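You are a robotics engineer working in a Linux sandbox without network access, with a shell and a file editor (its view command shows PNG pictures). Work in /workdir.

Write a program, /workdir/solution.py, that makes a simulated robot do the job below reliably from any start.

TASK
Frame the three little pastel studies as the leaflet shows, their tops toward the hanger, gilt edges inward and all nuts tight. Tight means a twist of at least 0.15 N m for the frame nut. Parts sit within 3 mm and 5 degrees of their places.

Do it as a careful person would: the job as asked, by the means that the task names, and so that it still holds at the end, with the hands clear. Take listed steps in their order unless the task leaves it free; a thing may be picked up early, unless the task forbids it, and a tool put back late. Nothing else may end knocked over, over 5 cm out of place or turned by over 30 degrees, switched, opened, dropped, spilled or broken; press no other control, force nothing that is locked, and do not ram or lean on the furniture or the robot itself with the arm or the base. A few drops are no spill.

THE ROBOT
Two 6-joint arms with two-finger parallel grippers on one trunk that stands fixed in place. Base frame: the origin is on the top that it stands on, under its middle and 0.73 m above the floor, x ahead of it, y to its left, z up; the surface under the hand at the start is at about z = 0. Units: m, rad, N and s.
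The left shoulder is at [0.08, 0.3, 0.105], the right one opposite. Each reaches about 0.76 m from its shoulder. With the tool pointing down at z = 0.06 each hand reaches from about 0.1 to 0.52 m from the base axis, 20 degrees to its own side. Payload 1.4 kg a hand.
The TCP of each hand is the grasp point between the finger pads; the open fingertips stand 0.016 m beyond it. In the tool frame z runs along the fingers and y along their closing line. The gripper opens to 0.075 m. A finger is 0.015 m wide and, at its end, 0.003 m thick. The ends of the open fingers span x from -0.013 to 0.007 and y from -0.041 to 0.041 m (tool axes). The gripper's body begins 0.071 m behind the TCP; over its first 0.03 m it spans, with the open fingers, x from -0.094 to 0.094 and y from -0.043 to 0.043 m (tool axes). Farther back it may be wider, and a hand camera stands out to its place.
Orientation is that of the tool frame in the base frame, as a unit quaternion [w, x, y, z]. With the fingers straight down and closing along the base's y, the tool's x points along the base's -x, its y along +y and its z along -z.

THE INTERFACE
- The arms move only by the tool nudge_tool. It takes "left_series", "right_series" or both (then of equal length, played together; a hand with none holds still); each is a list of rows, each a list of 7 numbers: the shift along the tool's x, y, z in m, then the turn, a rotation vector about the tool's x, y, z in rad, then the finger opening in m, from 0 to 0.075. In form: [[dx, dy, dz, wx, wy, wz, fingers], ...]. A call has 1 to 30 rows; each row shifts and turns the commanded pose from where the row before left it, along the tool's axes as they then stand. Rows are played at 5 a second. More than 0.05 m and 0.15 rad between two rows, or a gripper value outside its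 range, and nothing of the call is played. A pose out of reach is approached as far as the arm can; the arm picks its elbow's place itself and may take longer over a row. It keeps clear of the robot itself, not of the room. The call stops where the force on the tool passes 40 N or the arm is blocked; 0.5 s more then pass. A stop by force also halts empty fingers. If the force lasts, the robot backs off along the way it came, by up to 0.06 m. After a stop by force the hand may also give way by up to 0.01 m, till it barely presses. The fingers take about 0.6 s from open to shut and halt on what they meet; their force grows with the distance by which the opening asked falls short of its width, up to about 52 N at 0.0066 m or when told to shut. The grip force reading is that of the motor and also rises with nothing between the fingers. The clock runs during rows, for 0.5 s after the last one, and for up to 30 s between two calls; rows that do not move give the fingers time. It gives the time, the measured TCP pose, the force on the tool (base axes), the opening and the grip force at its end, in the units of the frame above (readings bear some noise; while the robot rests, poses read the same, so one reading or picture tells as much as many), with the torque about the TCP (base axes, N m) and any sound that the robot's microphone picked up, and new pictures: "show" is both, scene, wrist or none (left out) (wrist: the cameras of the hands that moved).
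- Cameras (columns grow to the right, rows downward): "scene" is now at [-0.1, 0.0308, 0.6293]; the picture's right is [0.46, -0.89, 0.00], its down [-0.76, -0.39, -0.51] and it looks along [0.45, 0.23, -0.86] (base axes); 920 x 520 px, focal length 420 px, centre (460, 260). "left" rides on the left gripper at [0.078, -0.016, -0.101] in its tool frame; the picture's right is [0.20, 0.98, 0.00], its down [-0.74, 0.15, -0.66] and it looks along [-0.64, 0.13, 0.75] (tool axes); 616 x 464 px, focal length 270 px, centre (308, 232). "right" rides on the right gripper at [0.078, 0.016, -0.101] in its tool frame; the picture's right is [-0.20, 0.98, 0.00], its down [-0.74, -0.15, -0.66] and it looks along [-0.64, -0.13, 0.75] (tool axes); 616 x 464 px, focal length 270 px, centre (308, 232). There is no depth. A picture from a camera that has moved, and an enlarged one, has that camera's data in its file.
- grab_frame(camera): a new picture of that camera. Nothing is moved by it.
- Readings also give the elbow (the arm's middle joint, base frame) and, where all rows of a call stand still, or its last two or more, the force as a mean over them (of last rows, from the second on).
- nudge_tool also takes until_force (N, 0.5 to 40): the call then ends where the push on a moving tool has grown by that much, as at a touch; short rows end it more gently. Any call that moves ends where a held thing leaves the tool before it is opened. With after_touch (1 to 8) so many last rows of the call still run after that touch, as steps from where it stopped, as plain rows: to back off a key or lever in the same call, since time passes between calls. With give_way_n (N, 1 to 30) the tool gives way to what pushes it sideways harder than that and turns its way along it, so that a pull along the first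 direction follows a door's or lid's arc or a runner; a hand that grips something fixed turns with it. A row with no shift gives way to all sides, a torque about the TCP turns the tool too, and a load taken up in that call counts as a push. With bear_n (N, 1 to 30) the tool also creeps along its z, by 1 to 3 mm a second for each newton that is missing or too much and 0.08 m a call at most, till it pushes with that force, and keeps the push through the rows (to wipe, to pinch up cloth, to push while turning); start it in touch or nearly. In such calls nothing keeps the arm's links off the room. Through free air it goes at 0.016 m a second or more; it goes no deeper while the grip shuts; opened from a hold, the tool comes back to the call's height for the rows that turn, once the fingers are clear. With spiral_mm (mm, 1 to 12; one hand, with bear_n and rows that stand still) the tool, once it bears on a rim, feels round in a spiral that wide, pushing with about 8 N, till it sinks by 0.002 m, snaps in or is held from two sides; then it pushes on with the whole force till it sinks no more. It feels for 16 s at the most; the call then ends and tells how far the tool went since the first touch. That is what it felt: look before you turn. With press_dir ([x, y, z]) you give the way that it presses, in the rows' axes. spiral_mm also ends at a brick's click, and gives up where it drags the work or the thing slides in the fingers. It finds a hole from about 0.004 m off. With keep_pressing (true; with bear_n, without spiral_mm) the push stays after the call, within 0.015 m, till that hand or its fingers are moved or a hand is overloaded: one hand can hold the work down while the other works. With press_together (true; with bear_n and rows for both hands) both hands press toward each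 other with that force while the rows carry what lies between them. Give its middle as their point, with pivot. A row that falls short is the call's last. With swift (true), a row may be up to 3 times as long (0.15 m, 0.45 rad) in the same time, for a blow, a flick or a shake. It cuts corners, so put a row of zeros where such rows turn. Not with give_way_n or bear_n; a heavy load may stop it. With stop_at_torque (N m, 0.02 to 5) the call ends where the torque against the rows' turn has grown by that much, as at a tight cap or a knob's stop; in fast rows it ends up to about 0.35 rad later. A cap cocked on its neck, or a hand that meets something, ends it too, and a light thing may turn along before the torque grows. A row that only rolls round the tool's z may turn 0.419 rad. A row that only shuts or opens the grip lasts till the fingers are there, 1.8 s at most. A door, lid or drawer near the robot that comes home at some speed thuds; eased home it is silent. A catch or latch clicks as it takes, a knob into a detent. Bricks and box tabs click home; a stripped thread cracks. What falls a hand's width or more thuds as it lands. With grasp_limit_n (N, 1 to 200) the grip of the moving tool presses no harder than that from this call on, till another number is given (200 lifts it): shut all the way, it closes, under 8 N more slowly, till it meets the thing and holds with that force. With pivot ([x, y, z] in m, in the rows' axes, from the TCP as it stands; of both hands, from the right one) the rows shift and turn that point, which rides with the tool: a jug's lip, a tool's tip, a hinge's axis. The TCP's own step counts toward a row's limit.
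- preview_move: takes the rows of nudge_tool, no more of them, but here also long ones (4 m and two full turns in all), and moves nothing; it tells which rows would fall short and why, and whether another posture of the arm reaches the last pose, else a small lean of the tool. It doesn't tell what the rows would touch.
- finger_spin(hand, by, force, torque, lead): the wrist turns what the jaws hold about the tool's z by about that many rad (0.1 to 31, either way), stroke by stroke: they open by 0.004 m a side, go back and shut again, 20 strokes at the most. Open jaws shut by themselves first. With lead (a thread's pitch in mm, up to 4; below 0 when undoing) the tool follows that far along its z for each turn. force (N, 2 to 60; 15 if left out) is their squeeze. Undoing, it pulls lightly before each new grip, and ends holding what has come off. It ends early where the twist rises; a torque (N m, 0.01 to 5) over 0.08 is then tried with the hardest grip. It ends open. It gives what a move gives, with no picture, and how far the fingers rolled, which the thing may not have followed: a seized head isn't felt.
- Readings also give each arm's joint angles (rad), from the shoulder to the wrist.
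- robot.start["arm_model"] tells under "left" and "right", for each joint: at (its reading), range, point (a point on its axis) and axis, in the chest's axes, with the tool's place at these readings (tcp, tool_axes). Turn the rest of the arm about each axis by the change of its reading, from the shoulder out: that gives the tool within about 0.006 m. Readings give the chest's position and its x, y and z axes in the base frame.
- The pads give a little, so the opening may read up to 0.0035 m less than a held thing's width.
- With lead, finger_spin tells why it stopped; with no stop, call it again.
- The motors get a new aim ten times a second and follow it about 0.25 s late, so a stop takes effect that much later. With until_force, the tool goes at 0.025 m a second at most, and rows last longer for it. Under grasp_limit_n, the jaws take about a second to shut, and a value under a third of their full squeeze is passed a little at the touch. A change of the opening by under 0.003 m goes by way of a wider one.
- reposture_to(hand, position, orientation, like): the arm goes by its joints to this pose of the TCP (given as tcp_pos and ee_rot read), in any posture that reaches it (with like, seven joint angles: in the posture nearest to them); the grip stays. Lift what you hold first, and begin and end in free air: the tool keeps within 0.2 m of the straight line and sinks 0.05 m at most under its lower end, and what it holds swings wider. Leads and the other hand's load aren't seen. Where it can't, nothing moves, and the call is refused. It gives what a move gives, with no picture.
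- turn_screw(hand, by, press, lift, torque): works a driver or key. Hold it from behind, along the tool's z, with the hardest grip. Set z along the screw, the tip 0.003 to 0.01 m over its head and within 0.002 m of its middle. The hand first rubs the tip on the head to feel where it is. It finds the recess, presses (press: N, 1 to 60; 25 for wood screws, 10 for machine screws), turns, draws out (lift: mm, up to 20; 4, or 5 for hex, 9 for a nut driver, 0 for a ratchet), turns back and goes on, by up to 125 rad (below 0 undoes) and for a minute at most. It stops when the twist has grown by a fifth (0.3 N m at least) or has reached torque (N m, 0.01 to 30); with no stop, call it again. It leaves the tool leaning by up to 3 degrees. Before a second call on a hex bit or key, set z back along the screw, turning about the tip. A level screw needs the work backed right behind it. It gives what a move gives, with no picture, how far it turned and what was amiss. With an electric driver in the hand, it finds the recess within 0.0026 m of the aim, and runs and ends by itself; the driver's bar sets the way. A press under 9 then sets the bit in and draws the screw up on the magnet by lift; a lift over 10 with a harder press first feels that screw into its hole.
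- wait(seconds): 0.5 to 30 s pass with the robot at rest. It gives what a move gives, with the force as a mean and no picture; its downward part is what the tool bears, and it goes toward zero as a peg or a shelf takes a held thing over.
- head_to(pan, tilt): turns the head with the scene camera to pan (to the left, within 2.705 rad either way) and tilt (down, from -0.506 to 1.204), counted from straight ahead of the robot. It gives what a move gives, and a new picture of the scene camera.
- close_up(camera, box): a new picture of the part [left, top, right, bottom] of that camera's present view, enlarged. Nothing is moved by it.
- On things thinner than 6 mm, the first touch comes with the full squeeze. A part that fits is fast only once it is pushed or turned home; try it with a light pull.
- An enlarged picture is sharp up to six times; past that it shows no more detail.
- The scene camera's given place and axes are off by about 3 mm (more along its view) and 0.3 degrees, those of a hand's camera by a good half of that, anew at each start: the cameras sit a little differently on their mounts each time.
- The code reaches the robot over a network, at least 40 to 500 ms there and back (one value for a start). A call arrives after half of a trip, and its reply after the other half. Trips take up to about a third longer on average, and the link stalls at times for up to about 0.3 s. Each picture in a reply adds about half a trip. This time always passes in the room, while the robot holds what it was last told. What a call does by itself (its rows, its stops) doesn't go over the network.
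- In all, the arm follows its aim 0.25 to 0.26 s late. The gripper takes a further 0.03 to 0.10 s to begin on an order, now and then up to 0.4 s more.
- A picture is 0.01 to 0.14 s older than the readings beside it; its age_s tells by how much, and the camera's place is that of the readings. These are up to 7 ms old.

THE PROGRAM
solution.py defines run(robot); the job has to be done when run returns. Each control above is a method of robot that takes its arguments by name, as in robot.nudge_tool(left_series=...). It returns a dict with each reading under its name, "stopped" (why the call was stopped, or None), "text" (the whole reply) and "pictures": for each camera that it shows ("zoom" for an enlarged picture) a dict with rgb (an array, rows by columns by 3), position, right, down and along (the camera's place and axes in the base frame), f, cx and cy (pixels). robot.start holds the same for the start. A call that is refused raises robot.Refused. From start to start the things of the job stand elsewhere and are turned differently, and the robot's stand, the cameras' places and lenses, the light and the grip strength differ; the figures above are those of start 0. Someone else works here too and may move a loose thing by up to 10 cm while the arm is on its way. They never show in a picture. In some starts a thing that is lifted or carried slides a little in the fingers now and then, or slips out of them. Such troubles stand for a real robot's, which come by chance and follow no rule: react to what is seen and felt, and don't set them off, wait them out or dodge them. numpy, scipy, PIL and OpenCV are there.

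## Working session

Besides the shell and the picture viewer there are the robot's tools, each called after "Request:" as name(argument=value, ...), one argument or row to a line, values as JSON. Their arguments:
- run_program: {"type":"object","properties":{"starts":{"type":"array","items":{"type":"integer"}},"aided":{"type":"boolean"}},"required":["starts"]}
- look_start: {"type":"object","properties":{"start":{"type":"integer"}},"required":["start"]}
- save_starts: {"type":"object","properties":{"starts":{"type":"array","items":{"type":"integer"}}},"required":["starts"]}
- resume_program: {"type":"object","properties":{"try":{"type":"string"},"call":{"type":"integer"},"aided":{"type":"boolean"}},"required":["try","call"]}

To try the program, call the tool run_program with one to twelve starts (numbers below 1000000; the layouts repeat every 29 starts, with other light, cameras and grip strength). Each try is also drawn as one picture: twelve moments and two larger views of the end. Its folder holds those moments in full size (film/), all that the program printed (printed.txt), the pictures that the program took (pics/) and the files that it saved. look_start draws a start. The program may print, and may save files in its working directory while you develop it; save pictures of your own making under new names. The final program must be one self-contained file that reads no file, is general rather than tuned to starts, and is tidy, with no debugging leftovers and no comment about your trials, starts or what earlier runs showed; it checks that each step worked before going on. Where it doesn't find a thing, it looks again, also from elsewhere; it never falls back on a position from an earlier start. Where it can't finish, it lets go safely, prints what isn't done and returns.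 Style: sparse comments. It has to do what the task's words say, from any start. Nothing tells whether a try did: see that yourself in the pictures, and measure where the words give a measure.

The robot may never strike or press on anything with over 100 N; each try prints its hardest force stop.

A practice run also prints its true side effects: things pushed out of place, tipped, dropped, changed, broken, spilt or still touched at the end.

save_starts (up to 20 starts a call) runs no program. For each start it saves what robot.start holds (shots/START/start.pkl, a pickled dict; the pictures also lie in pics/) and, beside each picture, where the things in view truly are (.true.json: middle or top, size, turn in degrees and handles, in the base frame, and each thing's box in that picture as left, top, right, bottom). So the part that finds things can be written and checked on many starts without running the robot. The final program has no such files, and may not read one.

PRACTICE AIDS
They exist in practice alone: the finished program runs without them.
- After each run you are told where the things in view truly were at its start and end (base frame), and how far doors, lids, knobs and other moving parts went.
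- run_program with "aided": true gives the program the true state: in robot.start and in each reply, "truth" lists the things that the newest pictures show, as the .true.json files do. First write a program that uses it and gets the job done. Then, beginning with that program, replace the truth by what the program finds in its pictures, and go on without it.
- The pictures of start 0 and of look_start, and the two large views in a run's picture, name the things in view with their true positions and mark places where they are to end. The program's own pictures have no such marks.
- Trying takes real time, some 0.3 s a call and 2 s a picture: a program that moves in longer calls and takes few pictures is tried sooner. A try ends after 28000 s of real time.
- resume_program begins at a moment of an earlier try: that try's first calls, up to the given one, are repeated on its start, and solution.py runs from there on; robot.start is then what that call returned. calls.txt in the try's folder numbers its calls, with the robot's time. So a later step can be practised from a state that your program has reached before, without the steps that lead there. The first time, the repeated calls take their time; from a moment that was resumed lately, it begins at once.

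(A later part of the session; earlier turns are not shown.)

```bash
cd /workdir; cat src/j_job.py
```

```text
# ---------------------------------------------------------------- the job

SLIDE = np.diag([1.5 * MM, 0.4 * MM, 1 * MM, 0.3 * DEG, 4 * DEG, 0.3 * DEG]) ** 2
SAG = np.diag([0, 0, 4 * MM, 0, 0, 0]) ** 2
TWIST = 0.22
SEARCH = np.array([[x, y, 0] for x, y in ((0, 0), (0, 0), (0, 0), (1, 0), (-1, 0), (0, 1), (0, -1), (0, 0))]) * MM

SWAY = np.array([[0, 0, 0], [1, 0, 0], [-1, 0, 0], [0, 1, 0], [0, -1, 0], [0.7, 0.7, 0], [-0.7, -0.7, 0],
                 [0.7, -0.7, 0], [-0.7, 0.7, 0], [0, 0, 0]])


class Job:
    def __init__(self, robot):
        self.bench = Bench(robot)
        self.hand, self.plan, self.slots = self.bench.hand, Planner(self.bench), make_slots()
        self.hold = self.origin = None

    def travel(self, goal, opening=None):
        hand = self.hand
        hand.trim = np.zeros(6)
        wide = hand.width if self.bench.held else max(hand.width, opening or 0)
        path = self.plan.route(hand.calibration.joints(goal), wide)
        steps = [15 * MM] + [(22 if self.bench.held else 35) * MM] * (len(path) - 2) + [10 * MM]
        hand.must(path, opening, step=steps, still=3)

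    def warm_up(self):
        """A few looks from safely high up, to learn the arm's errors."""
        hand = self.hand
        for yaw, pitch, reach in ((0, 0, 0.3), (-80, 0, 0.27), (0, 25, 0.45), (80, 0, 0.35)):
            spot = np.r_[hand.chain.foot[:2] + reach * np.array([0.97, -0.24]), 0.125]
            q = hand.calibration.joints(frame(spin(2, yaw * DEG) @ spin(1, -pitch * DEG) @ DOWN, spot))
            hand.must([q], still=3)
            self.bench.look()

    def reach_for(self, part, grip, load):
        """Brings the open fingers round part, which rides on load or is it."""
        bench, hand = self.bench, self.hand
        opening = self.plan.opening_for(bench.relief(part), part.pose @ grip.taken, part.shape)
        if not opening:
            raise Trouble(f'no room for the fingers at the {part.name}')
        self.travel(part.pose @ grip.taken @ BACK_OFF, opening)
        bench.study(load, loose(5 * MM, 4 * DEG) if load.askew else lying(2 * MM, 1 * DEG))
        if bench.agreement(load)[0] < 0.55:
            raise Trouble(f'the {part.name} is not where it was')
        goal = part.pose @ grip.taken
        if part.shape is GLAZING:
            hand.settle(goal @ BACK_OFF, PAD[None], 1.5 * MM, 0, 4)
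            hand.go(between(hand.pose, goal), step=8 * MM)
            hand.settle(goal, PAD[None], 1.5 * MM, 0, 3)
        else:
            hand.go(between(hand.pose, raised(goal, 4 * MM)), step=10 * MM)
            hand.settle(goal, PAD[None], 1.2 * MM, 4 * MM, 5)
        log('around', part.name, fd(gap(goal, hand.pose)))

    def scoop(self, sheet, grip):
        """Lifts the glazing's edge on the lower finger till it lies along the fingers."""
        hand = self.hand
        angle = 0.6 * norm(turn_of(grip.taken[:3, :3] @ grip.held[:3, :3].T))
        goal = sheet.pose @ tipped(grip.held, angle, REST.size[1] / 2) @ grip.held
        hand.go(between(hand.pose, raised(goal, 8 * MM)), step=6 * MM)
        hand.settle(goal, PAD[None], 3 * MM, 0, 3)
        log('scooped', fd(gap(goal, hand.pose))); truth('glaz')

    def take(self, part, grip, load=None):
        """Shuts the fingers on part; load is what then comes along."""
        bench, hand, load = self.bench, self.hand, load or part
        self.reach_for(part, grip, load)
        if part.shape is GLAZING:
            self.scoop(part, grip)
        hand.grip(0)
        log('grip', part.name, hand.width, fd(gap(part.pose @ grip.held, hand.pose)))
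        if abs(hand.width - girth(part.shape) + 1 * MM) > 4 * MM:
            raise Trouble(f'missed the {part.name}')
        if part.shape is GLAZING:
            part.pose = hand.pose @ inv(grip.held)
        elif part is load:
            bench.study(part, lying(1.5 * MM, 1 * DEG, 0.2 * MM, 0.1 * DEG))
        self.origin, load.askew = load.pose, False
        load.attach(hand.body)
        bench.held, self.hold = load, load.local

    def let_go(self, part, spare=7 * MM):
        """Opens the fingers and draws them out."""
        bench, hand = self.bench, self.hand
        if bench.held:
            bench.held.attach(None)
            bench.held = None
        hand.grip(girth(part.shape) + spare)
        away = hand.pose @ BACK_OFF
        if part.shape is GLAZING:
            # Sinking on the way out lowers the sheet's edge with the wedge of the lower finger.
            away = raised(swung(away, 3 * DEG * unit(np.cross(UP, away[:3, 2])), away[:3, 3]), -7 * MM)
        hand.go(between(hand.pose, away), step=12 * MM)

    def slide(self, load, part, grip, end):
        """Holds part and leads load over the mat to end."""
        bench, hand = self.bench, self.hand
        self.take(part, grip, load)
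        load.attach(None)
        bench.held = None
        hold = inv(part.pose) @ hand.pose
        last = np.inf
        for _ in range(10):
            load.pose = flat(*load.pose[:2, 3], MAT, yaw_of(load.pose))
            left = gap(load.pose, end)
            way = norm(left[:2]) + abs(left[5]) * load.shape.size[0] / 2
            log('sliding', load.name, fmt(load.pose), 'left', fd(left), hand.force, hand.torque, hand.width)
            if way < (5 if load is bench.back else 12) * MM or way > last - 1 * MM:
                break
            last = way
            leg = moved(load.pose, left * min(1, (0.05 if load is bench.back else 0.15) / way))
            before, aims = hand.pose, [M @ inv(load.pose) @ hand.pose for M in between(load.pose, leg)]
            hand.go([raised(M, (part.pose @ hold)[2, 3] - M[2, 3]) for M in aims], step=8 * MM)
            load.pose = hand.pose @ inv(before) @ load.pose
            load.pose = flat(*load.pose[:2, 3], MAT, yaw_of(load.pose))
            bench.study(load, lying(3 * MM, 3 * DEG))
            if bench.agreement(load)[0] < 0.55 or abs(hand.width - girth(part.shape)) > 5 * MM:
                raise Trouble(f'the {load.name} did not follow')
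        self.let_go(part)
        bench.study(load, lying(2 * MM, 1.5 * DEG))

    def rake(self, nut, poke, stroke):
        """Draws a nut over the mat with the shut fingers on its top."""
        bench, hand = self.bench, self.hand
        self.travel(raised(poke, 20 * MM), 0)
        before = nut.pose[:3, 3]
        bench.study(nut, lying(2 * MM, 1 * DEG))
        if nut.support < 0.55:
            raise Trouble('the nut is not where it was')
        poke = moved(poke, nut.pose[:3, 3] - before)
        hand.settle(raised(poke, 2 * MM), PAD[None], 1.5 * MM, 10 * MM, 9)
        log('over nut', fd(gap(poke, hand.pose)), hand.force)
        hand.go([raised(poke, -10 * MM)], step=3 * MM)
        log('on nut', fd(gap(poke, hand.pose)), hand.force)
        before = hand.pose[:3, 3]
        hand.go(raised(between(poke, moved(poke, stroke)), -10 * MM), step=5 * MM)
        log('raked', fd(gap(moved(poke, stroke), hand.pose)), hand.force)
        nut.pose = moved(nut.pose, (hand.pose[:3, 3] - before) * [1, 1, 0])
        hand.trim = np.zeros(6)
        hand.go([raised(hand.pose, 35 * MM)], step=10 * MM, still=2)
        bench.study(nut, lying(8 * MM, 1 * DEG))
        log('nut', fmt(nut.pose), nut.support); truth('nut')
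        if nut.support < 0.55:
            raise Trouble('the nut did not follow')

    def inspect(self, slot):
        """Measures the held part against the back with both cameras; the part may have slid in the fingers."""
        bench, part, back = self.bench, self.bench.held, self.bench.back
        spots = np.vstack([carry(part.pose, part.shape.corners), carry(back.pose @ slot.poses[0], part.shape.corners)])
        views = [bench.wrist_view(), bench.zoom(spots)]
        part.local = self.hold
        support, _ = bench.look({back: lying(2 * MM, 0.7 * DEG), part: loose(0.4 * MM, 0.25 * DEG)}, views)
        if support < 0.65:
            raise Trouble('lost sight of the frame')
        if part.support < 0.85:
            kept, agreed, part.local = part.local, part.support, self.hold
            before = views[0].project(carry(part.pose, part.shape.corners))
            bench.refit(part, in_axes(self.hand.pose, SLIDE) + SAG, views, 20 * MM)
            pixels = norm(views[0].project(carry(part.pose, part.shape.corners)) - before).max()
            log('slip?', fd(gap(self.hold, part.local)), agreed, part.support, pixels)
            if part.support > agreed + 0.05 and pixels > 2.5:
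                self.hold = part.local
            else:
                part.local, part.support = kept, agreed
        if part.support < 0.6:
            raise Trouble(f'lost sight of the {part.name} in the hand')

    def hand_for(self, place, height=0.0):
        """The hand's pose that has the held part that high over the pose place on the back."""
        return raised(self.bench.back.pose @ place, height) @ inv(self.bench.held.local)

    def offsets(self, place, height=0.0):
        """How far the held part's marks are from there."""
        part = self.bench.held
        marks = marks_of(part.shape)
        return carry(part.pose, marks) - carry(raised(self.bench.back.pose @ place, height), marks)

    def line_up(self, slot, place, height, tolerance):
        """From a little higher, brings the held part to that height over place."""
        hand, part = self.hand, self.bench.held
        for attempt in range(3):
            hand.settle(self.hand_for(place, height), carry(part.local, marks_of(part.shape)), tolerance,
                        0 if attempt else 4 * MM, 5)
            before = self.offsets(place, height)
            if attempt and norm(surprise[:, :2]).max() < 1.5 * MM and norm(before[:, :2]).max() < 1.5 * tolerance:
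                return
            self.inspect(slot)
            miss = self.offsets(place, height)
            surprise = miss - before
            log('lined up', mm(miss))
            if norm(miss[:, :2]).max() < tolerance and np.abs(miss[:, 2]).max() < 2 * MM:
                return

    def seat_study(self, slot, place):
        bench, hand, part = self.bench, self.hand, self.bench.held
        inward = np.sign(place[:3, 2] * [1, 1, 0])
        start = moved(place, -2 * MM * inward)
        self.line_up(slot, start, slot.entry + 3 * MM, 0.8 * MM)
        hand.go([self.hand_for(start, -1.5 * MM)], step=2 * MM)
        log('down', fd(gap(bench.back.pose @ place, part.pose)), hand.force)
        for push in (2.0, 3.5, 5.0):
            hand.go([self.hand_for(moved(place, push * MM * inward), -1.5 * MM)], step=1.5 * MM)
            reached = (inv(bench.back.pose) @ part.pose)[:3, 3] - place[:3, 3]
            log('slid', fd(gap(bench.back.pose @ place, part.pose)), hand.force)
            if (reached * inward)[:2].min() > 0.3 * MM:
                break

    def engage(self, slot, place, entry):
        """Lowers the held part till its holes have taken the guides, whose tips it meets at the height entry."""
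        bench, hand, part = self.bench, self.hand, self.bench.held
        for shift in SEARCH:
            aim = moved(place, shift)
            self.line_up(slot, aim, entry + 3 * MM, (0.8 if part.shape is NUT else 0.6) * MM)
            for depth in (8 * MM, 11 * MM):
                hand.go([self.hand_for(aim, entry - depth)], step=2.5 * MM)
                log('   read', mm(self.offsets(place, entry)))
                if self.offsets(place, entry)[:, 2].max() < -5 * MM or self.offsets(place, entry)[:, 2].mean() > -1.5 * MM:
                    break
            self.inspect(slot)
            top = self.offsets(place, entry)[:, 2].max()
            log('   seen', mm(self.offsets(place, entry)))
            truth(part.name)
            if top < -3 * MM:
                return
            # It rests on a tip, which tells its depth along the head camera's line of sight.
            sight = unit(part.pose[:3, 3] - bench.head.pose[:3, 3])
            part.pose = moved(part.pose, sight / -sight[2] * np.clip(top + 0.5 * MM, -3 * MM, 3 * MM) * 0.7)
            self.hold = part.local
            hand.go([self.hand_for(aim, entry + 8 * MM)], step=4 * MM)
            hand.trim = np.zeros(6)
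        raise Trouble(f'the {part.name} does not go on')

    def shake_down(self, place, start, end, width):
        """Lowers the held part while swaying it to and fro across its guides."""
        heights = np.maximum(np.linspace(start, 3 * end - 2 * start, len(SWAY)), end)
        self.hand.go([self.hand_for(moved(place, width * way), z) for way, z in zip(SWAY, heights)], step=4 * MM)

    def thread(self, slot, place):
        hand = self.hand
        self.engage(slot, place, slot.entry)
        hand.trim = np.zeros(6)
        if slot.shape is NUT:
            return
        ledge = slot.ledge
        for width in (2.5, 3.5, 2.5, 4.5) if ledge > 12 * MM else ():
            hand.settle(self.hand_for(place, ledge + 3 * MM), PAD[None], 1 * MM, 0, 2)
            self.shake_down(place, ledge + 2 * MM, ledge - 7 * MM, width * MM)
            log('   ledge read', mm(self.offsets(place, ledge)))
            self.inspect(slot)
            log('   ledge seen', mm(self.offsets(place, ledge)))
            if self.offsets(place, ledge)[:, 2].max() < -2.5 * MM:
                break
        else:
            if ledge > 12 * MM:
                return
        for _ in range(4):
            height = self.offsets(place)[:, 2].mean()
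            if height < 1.5 * MM:
                break
            self.shake_down(place, height, max(height - 14 * MM, -4 * MM), (2.5 if ledge < 12 * MM else 1) * MM)
            log('down', mm(self.offsets(place)), hand.force)

    def check_seat(self, slot, part, nominal):
        """Measures a part that was let go on its guides; returns how far its marks are from their places."""
        bench, marks = self.bench, marks_of(part.shape)
        part.attach(bench.back)
        guesses, part.local = [part.local], nominal
        views = [bench.wrist_view(), bench.zoom(carry(bench.back.pose, BACK.corners))]
        bench.look({bench.back: lying(2 * MM, 1 * DEG), part: loose(0.7 * MM, 0.3 * DEG)}, views)
        best = part.support + 0.03 * (part.shape is not STUDY), part.local
        if part.shape is STUDY:
            guesses, doubt = [nominal], loose(1.5 * MM, 2 * DEG)
        else:
            guesses += [hanging(nominal, marks, np.array(heights))
                        for heights in itertools.product((0, max(slot.ledge, 4 * MM)), repeat=len(marks))]
            doubt = in_axes(part.pose, np.diag([0.6 * MM, 0.6 * MM, 3 * MM, 1.5 * DEG, 1.5 * DEG, 0.3 * DEG]) ** 2)
        for part.local in guesses:
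            bench.refit(part, doubt, views, 6 * MM)
            log('      guess', mm(carry(part.local, marks)[:, 2] - nominal[2, 3]), '%.2f %d' % (part.support, part.seen))
            if part.support > best[0] or part.shape is STUDY:
                best = part.support, part.local
        part.support, part.local = best
        log('SEATED?', slot.name, mm(carry(part.local, marks) - carry(nominal, marks)), '%.2f %d' % (part.support, part.seen))
        truth(part.name)
        if part.support < 0.6:
            raise Trouble(f'lost sight of the {part.name}')
        return carry(part.local, marks) - carry(nominal, marks)

    def press_home(self, part, hole):
        """Rubs a part to and fro with shut fingers, near a hole that hangs on its guide."""
        bench, hand = self.bench, self.hand
        spot = hole - np.sign(hole) * [min(45 * MM, abs(hole[0])), 0, 0] + part.shape.size * UP
        poke = self.plan.poke(carry(part.pose, spot), part)
        if poke is None:
            raise Trouble(f'no way to press on the {part.name}')
        self.travel(raised(poke, 14 * MM), 0)
        bench.look()
        hand.settle(raised(poke, 3 * MM), PAD[None], 1.5 * MM, 4 * MM, 4)
        strokes = SWAY * [14 * MM, min(14 * MM, part.shape.size[1] / 2), 0] @ part.pose[:3, :3].T
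        hand.go([moved(raised(poke, -7 * MM), stroke) for stroke in strokes], step=5 * MM)
        hand.go([raised(poke, 25 * MM)], step=10 * MM, still=1)

    def place(self, slot, part, grip, place):
        bench, hand = self.bench, self.hand
        self.take(part, grip)
        hand.go([raised(hand.pose, 12 * MM)], step=8 * MM)
        self.travel(self.hand_for(place, slot.entry + 12 * MM))
        if part.shape is GLAZING:
            bench.study(part, loose(3 * MM, 1.2 * DEG))
            self.hold = part.local
        self.inspect(slot)
        (self.seat_study if part.shape is STUDY else self.thread)(slot, place)
        self.let_go(part)
        nominal = min(slot.poses, key=lambda M: norm(gap(M, place)))
        highest = {STUDY: 1.6, NUT: 9}.get(part.shape, 2.2) * MM
        for _ in range(5):
            miss = self.check_seat(slot, part, nominal)
            if miss[:, 2].max() < highest and norm(miss[:, :2]).max() < 2.2 * MM:
                slot.part, part.seated = part, True
                part.local = flat(*part.local[:2, 3], nominal[2, 3] + 3 * MM * (part.shape is NUT), yaw_of(part.local))
            if slot.part or part.shape in (STUDY, NUT):
                return
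            self.press_home(part, part.shape.holes[miss[:, 2].argmax()])

    def tighten(self, slot, way):
        """Turns the nut down stroke by stroke along way, till it holds against TWIST at the very start of one."""
        bench, hand, nut = self.bench, self.hand, slot.part
        self.travel(way[0] @ BACK_OFF, NUT_OPENING)
        turned, snug = 0.0, False
        for count in range(60):
            if count % 4 == 0:
                bench.study(bench.back, lying(2 * MM, 1.5 * DEG))
                if bench.agreement(bench.back)[0] < 0.55:
                    raise Trouble('lost sight of the frame')
                way[:, :2, 3] = (bench.back.pose @ slot.poses[0])[:2, 3]
                hand.go(between(hand.pose, raised(way[0], 2 * MM)), step=10 * MM)
                hand.settle(raised(way[0], 2 * MM), PAD[None], 1.2 * MM, 0, 3)
                hand.trim = np.zeros(6)
            hand.grip(0)
            if abs(hand.width - girth(NUT) + 1 * MM) > 3 * MM:
                slot.part, nut.seated = None, False
                raise Trouble('the nut is not on its stud')
            stop = hand.play([hand.calibration.joints(M) for M in way[1:]], step=(8 if snug else 35) * MM, stop_at_torque=TWIST)
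            reached = int(np.argmin([norm(gap(M, hand.pose)[3:]) for M in way]))
            log('stroke', count, reached, stop, hand.torque, hand.force, fd(gap(way[reached], hand.pose)), fmt(bench.back.pose))
            hand.grip(NUT_OPENING)
            if stop and 'torque' not in stop:
                raise Trouble(f'the arm stopped: {stop}')
            turned += (STROKE[0] - STROKE[reached]) / (2 * np.pi)
            nut.local = raised(slot.poses[0], max(3 * MM - turned * 0.5 * MM, 0))
            slot.tight, snug = bool(stop) and snug and reached < 4, bool(stop)
            if slot.tight or turned > 12:
                break
            hand.go(raised(way[reached::-1], 2 * MM), still=1)
        hand.go(between(hand.pose, hand.pose @ BACK_OFF), step=12 * MM)
        miss = self.check_seat(slot, nut, slot.poses[0])
        slot.tight, nut.local = slot.tight and miss[0, 2] < 2.5 * MM, slot.poses[0]
        log('TIGHT', slot.tight, turned)
        if not slot.tight:
            raise Trouble('the nut does not get tight')

    def fetch(self, slots):
        """Brings nearer a part for one of the slots that is hard to take up; tells whether it did."""
        bench, plan = self.bench, self.plan
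        distance = lambda part: norm(part.pose[:3, 3] - self.hand.chain.foot)
        for part in sorted(bench.spare(), key=distance):
            mine = [slot for slot in slots if slot.name == part.name]
            if not mine or part.shape is GLAZING or plan.takeable(part).costs.min(initial=np.inf) < 2.5:
                continue
            way = plan.fetching(part, mine)
            if way:
                log('PLAN fetch', part.name, fmt(part.pose), fmt(way[2]), fmt(way[1].taken))
                self.slide(part, *way)
                return True
            way = plan.raking(part) if part.shape is NUT and distance(part) > 0.55 else None
            if way:
                log('PLAN rake', fmt(part.pose), fmt(way[0]), mm(way[1]))
                self.rake(part, *way)
                return True
        return False

    def next_step(self):
        """Fills or tightens one of the slots that are due, or else makes that possible."""
        bench, plan = self.bench, self.plan
        slots = [slot for slot in self.slots if not slot.done]
        due = [slot for slot in slots if slot.stage == slots[0].stage and (slot.shape is not NUT or plan.stroke(slot) is not None)]
        for slot in due:
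            if slot.part:
                log('PLAN tighten', fmt(slot.poses[0]), len(plan.stroke(slot)))
                return self.tighten(slot, plan.stroke(slot))
        ways = [(way, slot, part) for slot in due for part in bench.spare() if part.name == slot.name
                for way in [plan.placing(slot, part)] if way]
        best = min(ways, key=lambda w: w[0][0], default=None)
        if (not best or best[0][0] > 3) and self.fetch(due):
            return
        if best:
            (cost, grip, place), slot, part = best
            log('PLAN place', slot.name, cost, fmt(grip.taken), fmt(place))
            return self.place(slot, part, grip, place)
        handles = [b for b in bench.parts if b.seated and b.shape in (LONG_SPACER, LONG_MOULDING, SHORT_MOULDING)]
        way = plan.shifting(slots, handles) if handles else None
        if not way:
            raise Trouble(f'no way to bring the {slots[0].name} to its place')
        log('PLAN shift', fmt(bench.back.pose), fmt(way[2]), way[0].name, fmt(way[0].local), fmt(way[1].taken))
        self.slide(bench.back, *way)

    def put_back(self, part):
        """Returns the held part to where it was taken from."""
        hand, goal = self.hand, self.origin @ inv(part.local)
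        hand.go([raised(hand.pose, 12 * MM)], step=6 * MM)
        self.travel(raised(goal, 12 * MM))
        hand.settle(goal, PAD[None], 2 * MM, 10 * MM, 7)
        self.let_go(part)

    def withdraw(self):
        """Empties the hand without dropping anything and takes the arm out of the way."""
        bench, hand, part = self.bench, self.hand, self.bench.held
        hand.rebase()
        if part and hand.width > 1 * MM:
            with contextlib.suppress(Trouble):
                self.put_back(part)
        if bench.held:
            part.attach(None)
            part.local, bench.held = part.local if hand.width > 1 * MM else None, None
        if hand.opening < 1 * MM < hand.width:
            hand.play([], hand.width + 10 * MM, still=1)
        hand.play([self.plan.lifted(hand.q, hand.pose[2, 3] + 30 * MM)], step=10 * MM)
        hand.play([self.plan.lifted(q, 0.16) for q in (hand.q, bench.parking)], still=3)

    def work(self):
        bench, setbacks = self.bench, 0
        bench.first_survey()
        self.warm_up()
        for _ in range(70):
            if all(slot.done for slot in self.slots):
                return
            try:
                for stray in bench.strays([bench.zoom(bench.corners())]):
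                    raise Trouble(f'the {stray.name} has moved')
                self.next_step()
                step_done(self)
            except Trouble as trouble:
                print('Setback:', trouble)
                setback(self, trouble)
                setbacks += 1
                if setbacks > 12:
                    raise
                self.plan.whim += 0.2
                self.withdraw()
                bench.survey_again()


def run(robot):
    job = Job(robot)
    try:
        job.work()
    except (Trouble, robot.Refused) as trouble:
        print('Giving up:', trouble)
    job.withdraw()
    left = [slot.name if slot.part is None else 'tightening a nut' for slot in job.slots if not slot.done]
    print('Not done: ' + ', '.join(left) if left else 'The studies are framed and all four nuts are tight.')
```

```bash
cd /workdir; cat src/a_geom.py src/b_shapes.py src/c_fit.py
```

```text
"""Frames three pastel studies with the left arm, guided by the scene and hand cameras."""
import contextlib
import functools
import itertools

import cv2
import numpy as np
from scipy.linalg import block_diag
from scipy.spatial import ConvexHull
from scipy.spatial.transform import Rotation

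MM = 0.001
DEG = np.pi / 180
UP = np.array([0.0, 0.0, 1.0])


# ---------------------------------------------------------------- rigid motions

def turn(v):
    return cv2.Rodrigues(np.array(v, float))[0]


def turn_of(R):
    return Rotation.from_matrix(R).as_rotvec()


def about_z(a):
    return turn([0, 0, a])


def frame(R=None, p=None):
    M = np.eye(4)
    if R is not None:
        M[:3, :3] = R
    if p is not None:
        M[:3, 3] = p
    return M


def inv(M):
    return frame(M[:3, :3].T, -M[:3, :3].T @ M[:3, 3])


def carry(M, X):
    return np.asarray(X, float) @ M[:3, :3].T + M[:3, 3]


def square(R):
    U, _, V = np.linalg.svd(R)
    return U @ V


def flat(x, y, z, yaw=0.0):
    return frame(about_z(yaw), [x, y, z])


def yaw_of(M):
    return np.arctan2(M[1, 0] - M[0, 1], M[0, 0] + M[1, 1])


def lean_of(M):
    return np.arccos(np.clip(M[2, 2], -1, 1))


def wrap(a):
    return (a + np.pi) % (2 * np.pi) - np.pi


def moved(M, d):
    """M shifted by d[:3] and turned about its own origin by d[3:], in base axes."""
    d = np.asarray(d, float)
    return frame(turn(d[3:]) @ M[:3, :3] if len(d) > 3 else M[:3, :3], M[:3, 3] + d[:3])


def gap(A, B):
    """The d for which moved(A, d) is B."""
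    return np.r_[B[:3, 3] - A[:3, 3], turn_of(B[:3, :3] @ A[:3, :3].T)]


def raised(M, h):
    M = np.array(M)
    M[..., 2, 3] += h
    return M


def swung(M, v, centre):
    """M turned by the rotation vector v about the point centre."""
    R = turn(v)
    return frame(R, centre - R @ centre) @ M


def between(A, B, step=0.015):
    """Poses along the straight way from A to B, without A."""
    d = gap(A, B)
    count = int(max(norm(d[:3]), norm(d[3:]) * 0.15) / step) + 1
    return np.array([moved(A, d * (k + 1) / count) for k in range(count)])


def norm(v):
    return np.linalg.norm(v, axis=-1)


def unit(v):
    return v / np.maximum(norm(v), 1e-12)[..., None]
# ---------------------------------------------------------------- shapes of the parts

BRIGHT = np.array([0.33, 0.34, 0.33])
YELLOW = np.array([0.55, 0.3, -0.85])
ANY = np.zeros(3)


class Solid:
    """A convex lump, for sight lines and clearances."""

    def __init__(self, corners):
        self.corners = np.array(corners, float)
        planes = ConvexHull(self.corners).equations
        self.planes = planes[np.unique(planes.round(5), axis=0, return_index=True)[1]]

    def hides(self, eye, X, slack=-0.3 * MM):
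        n, d = self.planes[:, :3], self.planes[:, 3] - slack
        a, b = eye @ n.T + d, X @ n.T + d
        t = a / np.where(np.abs(a - b) < 1e-12, 1e-12, a - b)
        enter = np.where((a > 0) & (b <= 0), t, 0).max(1)
        leave = np.where((a <= 0) & (b > 0), t, 1).min(1)
        return (enter < leave) & ~((a > 0) & (b > 0)).any(1)

    def distance(self, X):
        return (X @ self.planes[:, :3].T + self.planes[:, 3]).max(-1)


def block(x, y, z):
    return Solid([[a * MM, b * MM, c * MM] for a in x for b in y for c in z])


def post(x, y, r, z, sides=8):
    return Solid([[(x + r * np.cos(a)) * MM, (y + r * np.sin(a)) * MM, c * MM]
                  for a in np.arange(sides) * 2 * np.pi / sides for c in z])


class Shape:
    """Solids and edge samples in mm; the origin is the middle of the underside."""

    def __init__(self, name, length, width, height):
        self.name = name
        self.size = np.array([length, width, height]) * MM
        self.solids, self.rows, self.holes = [], [], np.zeros((0, 3))

    def sample(self, p, along, inward, colour, span, faces=(0, 0, 0, 0, 0, 0), weight=1.0, flank=0.0):
        self.rows.append(np.r_[np.array(p) * MM, along, inward, colour, faces, span * MM, weight, flank * MM])

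    def line(self, a, b, inward, colour, **more):
        a, b = np.array(a, float), np.array(b, float)
        n = max(2, int(norm(b - a) / (3 if norm(b - a) < 40 else 5)))
        for k in range(n):
            self.sample(a + (b - a) * (k + 1) / (n + 1), unit(b - a), inward, colour, norm(b - a) / n, **more)

    def rectangle(self, x, y, z, colour, **more):
        for k, s in enumerate((1, -1)):
            self.line([x[0], y[k], z], [x[1], y[k], z], [0, s, 0], colour, **more)
            self.line([x[k], y[0], z], [x[k], y[1], z], [s, 0, 0], colour, **more)

    def circle(self, x, y, z, r, colour, face=0, n=16, **more):
        for a in np.arange(n) * 2 * np.pi / n:
            out = np.array([np.cos(a), np.sin(a), 0])
            faces = np.r_[out, UP * face] if face else np.zeros(6)
            self.sample([x, y, z] + r * out, np.cross(UP, out), -out - UP * face, colour,
                        2 * np.pi * r / n, faces=faces, **more)

    def outline(self, x, y, z, colour, skip=None, **more):
        """The edges of a block, counted only where they bound its silhouette."""
        span, axes = np.array([x, y, z], float), np.eye(3)
        for k in range(3):
            i, j = (k + 1) % 3, (k + 2) % 3
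            for u in (0, 1):
                for v in (0, 1):
                    a, b = np.zeros(3), np.zeros(3)
                    a[k], b[k] = span[k]
                    a[i] = b[i] = span[i, u]
                    a[j] = b[j] = span[j, v]
                    if skip is None or not skip(*(a + b) / 2):
                        n1, n2 = axes[i] * (2 * u - 1), axes[j] * (2 * v - 1)
                        self.line(a, b, -n1 - n2, colour, faces=np.r_[n1, n2], **more)

    def rod(self, x, y, r, z, **more):
        """An upright cylinder, whose two flanks move with the viewer."""
        for flank in both(r):
            self.line([x, y, z[0]], [x, y, z[1]], [0, 0, 0], ANY, flank=flank, **more)

    def bore(self, places, z, r=3.2):
        self.holes = np.array([[x, y, 0] for x, y in places]) * MM
        for x, y in places:
            self.circle(x, y, z, r, -BRIGHT, weight=2.0)

    def done(self):
        rows = np.array(self.rows)
        self.p, self.along, self.inward, self.colour, self.n1, self.n2 = np.split(rows[:, :18], 6, axis=1)
        self.span, self.weight, self.flank = rows[:, 18:].T
        self.corners = np.vstack([s.corners for s in self.solids]) if self.solids else self.p
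        return self


def both(v):
    return -v, v


MAT = 9 * MM
BOARD, POCKET_DEPTH, STUD_TOP, THREAD_END, PIN_TOP = 12, 3, 60, 41, 26
STUDS = [(x, y) for x in both(125) for y in both(68)]
PINS = [(x, y) for x in both(125) for y in both(35)]
POCKETS = {'pear': -74, 'birch': 0, 'hill': 74}


def make_back():
    s = Shape('back', 270, 156, BOARD)
    s.solids = [block(both(135), both(78), (0, BOARD - POCKET_DEPTH))]
    s.solids += [post(x, y, 2.4, (BOARD, STUD_TOP), 6) for x, y in STUDS]
    s.solids += [post(x, y, 2.4, (BOARD, PIN_TOP), 6) for x, y in PINS]
    s.solids += [post(0, -90, 12, (0, 6))]
    s.circle(0, -90, 4, 12, YELLOW)
    for x, y in STUDS:
        s.rod(x, y, 2.5, (BOARD + 2, STUD_TOP - 2))
    s.rectangle(both(135), both(78), BOARD, BRIGHT)
    for x in POCKETS.values():
        s.rectangle((x - 26.7, x + 26.7), both(43.2), BOARD, -BRIGHT, weight=0.7)
    return s.done()


def make_study():
    s = Shape('study', 52, 85, 15)
    s.solids = [block(both(26), both(42.5), (0, 15))]
    s.rectangle(both(26), both(42.5), 15, ANY)
    s.outline(both(26), both(42.5), (0, 15), ANY, skip=lambda x, y, z: z > 14, weight=0.7)
    return s.done()


def make_spacer(name, length, hole):
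    s = Shape(name, length, 20, 18)
    s.solids = [block(both(length / 2), both(10), (0, 18))]
    s.rectangle(both(length / 2), both(10), 18, BRIGHT)
    s.bore([(x, 0) for x in both(hole)], 18)
    return s.done()


def make_moulding(name, length, hole, lap):
    """lap is the height range of the halved ends; the gilt strip lies toward +y."""
    s = Shape(name, length, 28, 14)
    mid = length / 2 - 29
    s.solids = [block(both(mid), both(14), (0, 14)), block(both(length / 2), both(14), lap)]
    s.outline(both(mid), both(14), (0, 14), -BRIGHT, skip=lambda x, y, z: abs(x) > 1 or y > 0 and z > 13)
    for ends in ((-length / 2, -mid), (mid, length / 2)):
        s.outline(ends, both(14), lap, -BRIGHT, skip=lambda x, y, z: abs(x) < mid + 1)
    s.rectangle(both(mid), (9, 14), 14, YELLOW, weight=1.5)
    s.bore([(x, 0) for x in both(hole)], lap[1])
    return s.done()


def make_glazing():
    s = Shape('glazing', 270, 156, 3)
    s.solids = [block(both(135), both(78), (0, 3))]
    for x, y in STUDS:
        s.circle(x, y, 3, 6, BRIGHT, n=24, weight=2.0)
    s.bore(STUDS, 3)
    return s.done()


def make_nut():
    s = Shape('nut', 24, 24, 14)
    s.solids = [post(0, 0, 11.3, (5, 13.4), 12), post(0, 0, 8, (0, 5))]
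    s.circle(0, 0, 13.1, 11.4, YELLOW, face=1, n=32)
    s.circle(0, 0, 4.9, 11.4, YELLOW, face=-1, n=32)
    s.bore([(0, 0)], 13.6, 2.8)
    return s.done()


def make_leaflet():
    """The origin is the middle of the foot; the sheet leans back toward -y."""
    s = Shape('leaflet', 420, 152, 263)
    s.solids = [Solid([[x * MM, y * MM, z * MM] for x in both(210) for y, z in ((0, 0), (-152, 0), (-152, 263))])]
    s.line([-210, 0, 0], [210, 0, 0], [0, -0.5, 0.87], BRIGHT, weight=0.3)
    s.line([-210, -152, 263], [210, -152, 263], [0, 0.5, -0.87], BRIGHT, weight=0.3)
    for x in both(210):
        s.line([x, 0, 0], [x, -152, 263], [-np.sign(x), 0, 0], BRIGHT, weight=0.3)
    return s.done()


def make_rest():
    s = Shape('rest', 160, 70, 26)
    for x, y, z in (((-80, -60), both(35), (0, 26)), ((60, 80), both(35), (0, 26)), (both(60), both(15), (0, 13))):
        s.solids.append(block(x, y, z))
        s.outline(x, y, z, YELLOW)
    return s.done()


BACK, STUDY, GLAZING, NUT = make_back(), make_study(), make_glazing(), make_nut()
LEAFLET, REST = make_leaflet(), make_rest()
LONG_SPACER = make_spacer('long spacer', 270, 125)
SHORT_SPACER = make_spacer('short spacer', 114, 35)
LONG_MOULDING = make_moulding('long moulding', 278, 125, (0, 7))
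SHORT_MOULDING = make_moulding('short moulding', 164, 68, (7, 14))

PALM = block((-84, -4), both(45), (-92, -66))
LENS = Solid([np.array([0.085, -0.0175, -0.109]) + 0.016 * (a * np.array([0.2, 0.98, 0])
              + b * np.array([-0.74, 0.15, -0.66]) + 0.6 * c * np.array([-0.64, 0.13, 0.75]))
              for a in both(1) for b in both(1) for c in both(1)])
STRUT = Solid([[x * MM, (y + dy) * MM, (z + dz) * MM] for x, y, z in ((-20, 0, -135), (82, -17, -120))
               for dy in both(7) for dz in both(7)])


WRIST = post(-44, 0, 36, (-200, -92))


def fingers(opening):
    """Two wedges and their slides, in the tool's frame."""
    h = opening / MM / 2
    wedge = [(6, 0, 17), (-3, 0, 17), (6, 3, 17), (-3, 3, 17), (-14, 0, 2), (9, 0, -66), (-44, 0, -66),
             (-44, 0, -50), (9, 26, -50), (9, 26, -66), (-44, 26, -66)]
    solids = [Solid([[x * MM, s * (h + y) * MM, z * MM] for x, y, z in wedge]) for s in both(1)]
    return solids + [block((-44, 9), (h - 38, h + 26), (-76, -63)), block((-92, -40), (-h - 26, 38 - h), (-76, -63))]
# ---------------------------------------------------------------- fitting shapes to pictures

class Body:
    """A thing's pose, kept relative to the parent that it rides on, if any."""

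    def __init__(self, shape, pose, name=''):
        self.shape, self.local, self.parent = shape, pose, None
        self.name = name or (shape.name if shape else '')
        self.support, self.seen = 0.0, 0.0
        self.seated = self.askew = False

    @property
    def pose(self):
        return self.local if self.parent is None else self.parent.pose @ self.local

    @pose.setter
    def pose(self, M):
        self.local = M if self.parent is None else inv(self.parent.pose) @ M

    def attach(self, parent):
        pose = self.pose
        self.parent = parent
        self.pose = pose

    def rides(self, other):
        return self is other or self.parent is not None and self.parent.rides(other)


class View:
    """A picture whose camera rides on the body mount, at offset."""

    def __init__(self, picture, mount, offset=np.eye(4), blockers=()):
        self.rgb = picture['rgb']
        self.soft = cv2.GaussianBlur(self.rgb.astype(np.float32), (0, 0), 0.9)
        self.f, self.centre = picture['f'], np.array([picture['cx'], picture['cy']]) - 0.5
        self.mount, self.offset, self.blockers = mount, offset, list(blockers)

    @property
    def pose(self):
        return self.mount.pose @ self.offset

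    def project(self, X):
        d = carry(inv(self.pose), X)
        return self.centre + self.f * d[..., :2] / np.maximum(d[..., 2:], 1e-3)

    def inside(self, X, border=2):
        uv = self.project(X)
        return ((uv > border) & (uv < np.array(self.rgb.shape[1::-1]) - 1 - border)).all(-1)

    def colours(self, uv):
        uv = np.asarray(uv, np.float32)
        grid = uv.reshape(uv.shape[0], -1, 2)
        return cv2.remap(self.soft, grid[..., 0], grid[..., 1], cv2.INTER_LINEAR,
                         borderMode=cv2.BORDER_REPLICATE).reshape(uv.shape[:-1] + (3,))

    def clear(self, X, bodies):
        """Which of the points X are in the picture and hidden by nothing."""
        free, eye = self.inside(X), self.pose[:3, 3]
        lumps = [(b.pose, b.shape.solids, -0.3 * MM) for b in bodies if b.shape is not GLAZING]
        lumps += [(carrier.pose, solids, slack) for carrier, solids, slack in self.blockers]
        for pose, solids, slack in lumps:
            back = inv(pose)
            local, origin = carry(back, X), carry(back, eye)
            for solid in solids:
                if free.any():
                    free[free] = ~solid.hides(origin, local[free], slack)
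        return free


def camera_pose(picture):
    return frame(square(np.c_[picture['right'], picture['down'], picture['along']]), picture['position'])


def edge_evidence(view, body, bodies, reach):
    """For each visible edge sample, the strongest image edges across it within reach (m)."""
    s, R, C = body.shape, body.pose[:3, :3], view.pose
    X = carry(body.pose, s.p)
    sight = unit(C[:3, 3] - X) @ R
    bulge = unit(np.cross(s.along, sight)) * s.flank[:, None]
    X, inward = X + bulge @ R.T, s.inward - unit(bulge)
    a, b = (s.n1 * sight).sum(1), (s.n2 * sight).sum(1)
    keep = np.flatnonzero((a * b < 0) | ~s.n1.any(1))
    keep = keep[view.clear(X[keep], bodies)] if len(keep) else keep
    if len(keep) < 3:
        return None
    X = X[keep]
    uv = view.project(X)
    step = view.project(X + s.along[keep] @ R.T * 0.1 * MM) - uv
    along = unit(step)
    across = np.c_[-along[:, 1], along[:, 0]]
    d = carry(inv(C), X)
    scale = view.f / d[:, 2]
    slope = (np.c_[across, -(across * d[:, :2]).sum(1) / d[:, 2]] * scale[:, None]) @ C[:3, :3].T
    sense = np.sign((slope * (inward[keep] @ R.T)).sum(1))
    length = norm(step) / (0.1 * MM) * s.span[keep]
    half = int(np.clip(reach * np.percentile(scale, 70), 4, 70))
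    sideways = np.linspace(-0.4, 0.4, 5)[None, :] * np.clip(length, 1, 10)[:, None]
    grid = (uv[:, None, None] + np.arange(-half - 2, half + 3)[None, :, None, None] * across[:, None, None]
            + sideways[:, None, :, None] * along[:, None, None])
    profile = view.colours(grid).mean(2)
    change = (profile[:, 2:] - profile[:, :-2]) / 2
    colour = s.colour[keep]
    signed = (change * colour[:, None]).sum(2) * sense[:, None]
    g = np.where(colour.any(1)[:, None], signed, norm(change) / np.sqrt(3))
    left, mid, right = g[:, :-2], g[:, 1:-1], g[:, 2:]
    peak = np.where((mid > left) & (mid >= right) & (mid > 0.8), mid, 0)
    best = np.argsort(-peak, axis=1)[:, :6]
    pick = lambda v: np.take_along_axis(v, best, 1)
    fine = 0.5 * pick(left - right) / np.minimum(pick(left - 2 * mid + right), -1e-6)
    height = pick(peak)
    strength = height / (height + 3.0) * np.sqrt(height / np.maximum(height[:, :1], 1e-6)).clip(0.45, 1)
    swell = sense * np.where(colour.sum(1) < -0.5, -1, 1) * np.hypot(0.3, 0.08 * MM * scale)
    return dict(view=view, body=body, X=X, slope=slope, scale=scale, swell=swell,
                at=best - half + np.clip(fine, -0.5, 0.5), strength=strength,
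                weight=s.weight[keep] * np.minimum(1, length / 6))


class Problem:
    """Edge evidence, linear in the motions of the free bodies and in how much each outline looks swollen."""

    def __init__(self, views, fitted, bodies, free, reach):
        self.found = [e for v in views for b in fitted for e in [edge_evidence(v, b, bodies, reach)] if e]
        rows = []
        for n, e in enumerate(self.found):
            J = np.zeros((len(e['X']), 6 * len(free) + len(self.found)))
            J[:, 6 * len(free) + n] = e['swell']
            for k, b in enumerate(free):
                sign = e['body'].rides(b) - e['view'].mount.rides(b)
                if sign:
                    J[:, 6 * k:6 * k + 6] = sign * np.c_[e['slope'], np.cross(e['X'] - b.pose[:3, 3], e['slope'])]
            rows.append(J)
        if rows:
            self.J = np.vstack(rows)
            for key in ('at', 'strength', 'weight', 'scale'):
                setattr(self, key, np.concatenate([e[key] for e in self.found]))
            self.noise = np.hypot(0.5, 0.15 * MM * self.scale)

    def match(self, d, blur):
        """Per sample: how well an image edge agrees after the motion d, and where that edge is."""
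        width = np.hypot(2 * self.noise, blur * self.scale)
        fit = self.strength * np.exp(-0.5 * ((self.at - (self.J @ d)[:, None]) / width[:, None]) ** 2)
        k = fit.argmax(1)
        rows = np.arange(len(k))
        return fit[rows, k], self.at[rows, k], width

    def settle(self, d, mean, stiffness, blurs):
        swells = len(self.found)
        d, mean, stiffness = np.pad(d, (0, swells)), np.pad(mean, (0, swells)), block_diag(stiffness, np.eye(swells))
        for blur in blurs:
            fit, at, width = self.match(d, blur)
            w = fit * self.weight / width ** 2
            information = (self.J * w[:, None]).T @ self.J + stiffness
            d = np.linalg.solve(information, self.J.T @ (w * at) + stiffness @ mean)
        score = self.match(d, blurs[-1])[0] @ self.weight - 0.5 * (d - mean) @ stiffness @ (d - mean)
        return score, d, information

    def candidates(self, mean, spread, blur, tries, rng):
        """The best of many motions drawn from the prior."""
        some = rng.permutation(len(self.J))[:500]
        offsets = np.arange(-90, 91)
        width = np.hypot(2 * self.noise, blur * self.scale)[some, None, None]
        table = (self.strength[some, :, None] * np.exp(-0.5 * ((self.at[some, :, None] - offsets) / width) ** 2)).max(1)
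        table *= self.weight[some, None]
        draws = mean + (rng.standard_normal((tries, len(mean))) * rng.uniform(0.3, 1.3, (tries, 1))) @ spread.T
        for shrink in (0.3, 0.12, 0):
            shift = np.clip(np.rint(draws @ self.J[some, :len(mean)].T).astype(int) + 90, 0, 180)
            best = draws[np.argsort(-table[np.arange(len(some)), shift].sum(1))[:24]]
            noise = rng.standard_normal((24 * 40, len(mean))) @ spread.T * shrink
            draws = np.vstack([best, np.repeat(best, 40, 0) + noise])
        return list(best[::2])


def fit(views, fitted, bodies, priors, reach, tries=0):
    """Moves the bodies in priors {body: covariance}, parents first, till the fitted ones match the views.

    Sets each fitted body's support (share of its visible edges found) and seen (their amount),
    and returns the covariance of the poses."""
    free = list(priors)
    expected = [b.local for b in free]
    spread = np.linalg.cholesky(block_diag(*priors.values()))
    stiffness = np.linalg.inv(spread @ spread.T)
    rng = np.random.default_rng(0)
    for b in fitted:
        b.support = b.seen = 0.0
    stages = [(reach, tries), (max(reach / 3, 2.5 * MM), 0), (2 * MM, 0)]
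    for span, count in stages[0 if tries or reach > 3 * MM else 1:]:
        problem = Problem(views, fitted, bodies, free, span)
        if not problem.found:
            return spread @ spread.T
        mean = np.concatenate([gap(b.pose, b.pose @ inv(b.local) @ M) for b, M in zip(free, expected)])
        blur = min(span / 5, 2.5 * MM)
        starts = [0 * mean] + (problem.candidates(mean, spread, blur, count, rng) if count else [])
        blurs = np.r_[blur, blur, blur, blur / 2, blur / 2, blur / 4, blur / 4, 0, 0] if span > 2 * MM else np.zeros(5)
        _, d, information = max((problem.settle(d, mean, stiffness, blurs) for d in starts), key=lambda r: r[0])
        for k, b in enumerate(free):
            b.pose = moved(b.pose, d[6 * k:6 * k + 6])
    agree = np.minimum(problem.match(d, 0.2 * MM)[0] / 0.45, 1)
    for e, a in zip(problem.found, np.split(agree, np.cumsum([len(e['X']) for e in problem.found]))):
        e['body'].support += a @ e['weight']
        e['body'].seen += e['weight'].sum()
    for b in fitted:
        b.support /= max(b.seen, 1e-6)
    return np.linalg.inv(information)[:len(spread), :len(spread)]


def agreement(bodies):
    """The support of the bodies taken together, and how much of them was seen."""
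    seen = sum(b.seen for b in bodies)
    return sum(b.support * b.seen for b in bodies) / max(seen, 1e-6), seen


def lying(shift, yaw, lift=0.01 * MM, lean=0.005 * DEG):
    return np.diag([shift, shift, lift, lean, lean, yaw]) ** 2


def loose(shift, angle):
    return np.diag([shift] * 3 + [angle] * 3) ** 2


def in_axes(M, cov):
    """A covariance given in the axes of M, in base axes."""
    R = block_diag(M[:3, :3], M[:3, :3])
    return R @ cov @ R.T
```

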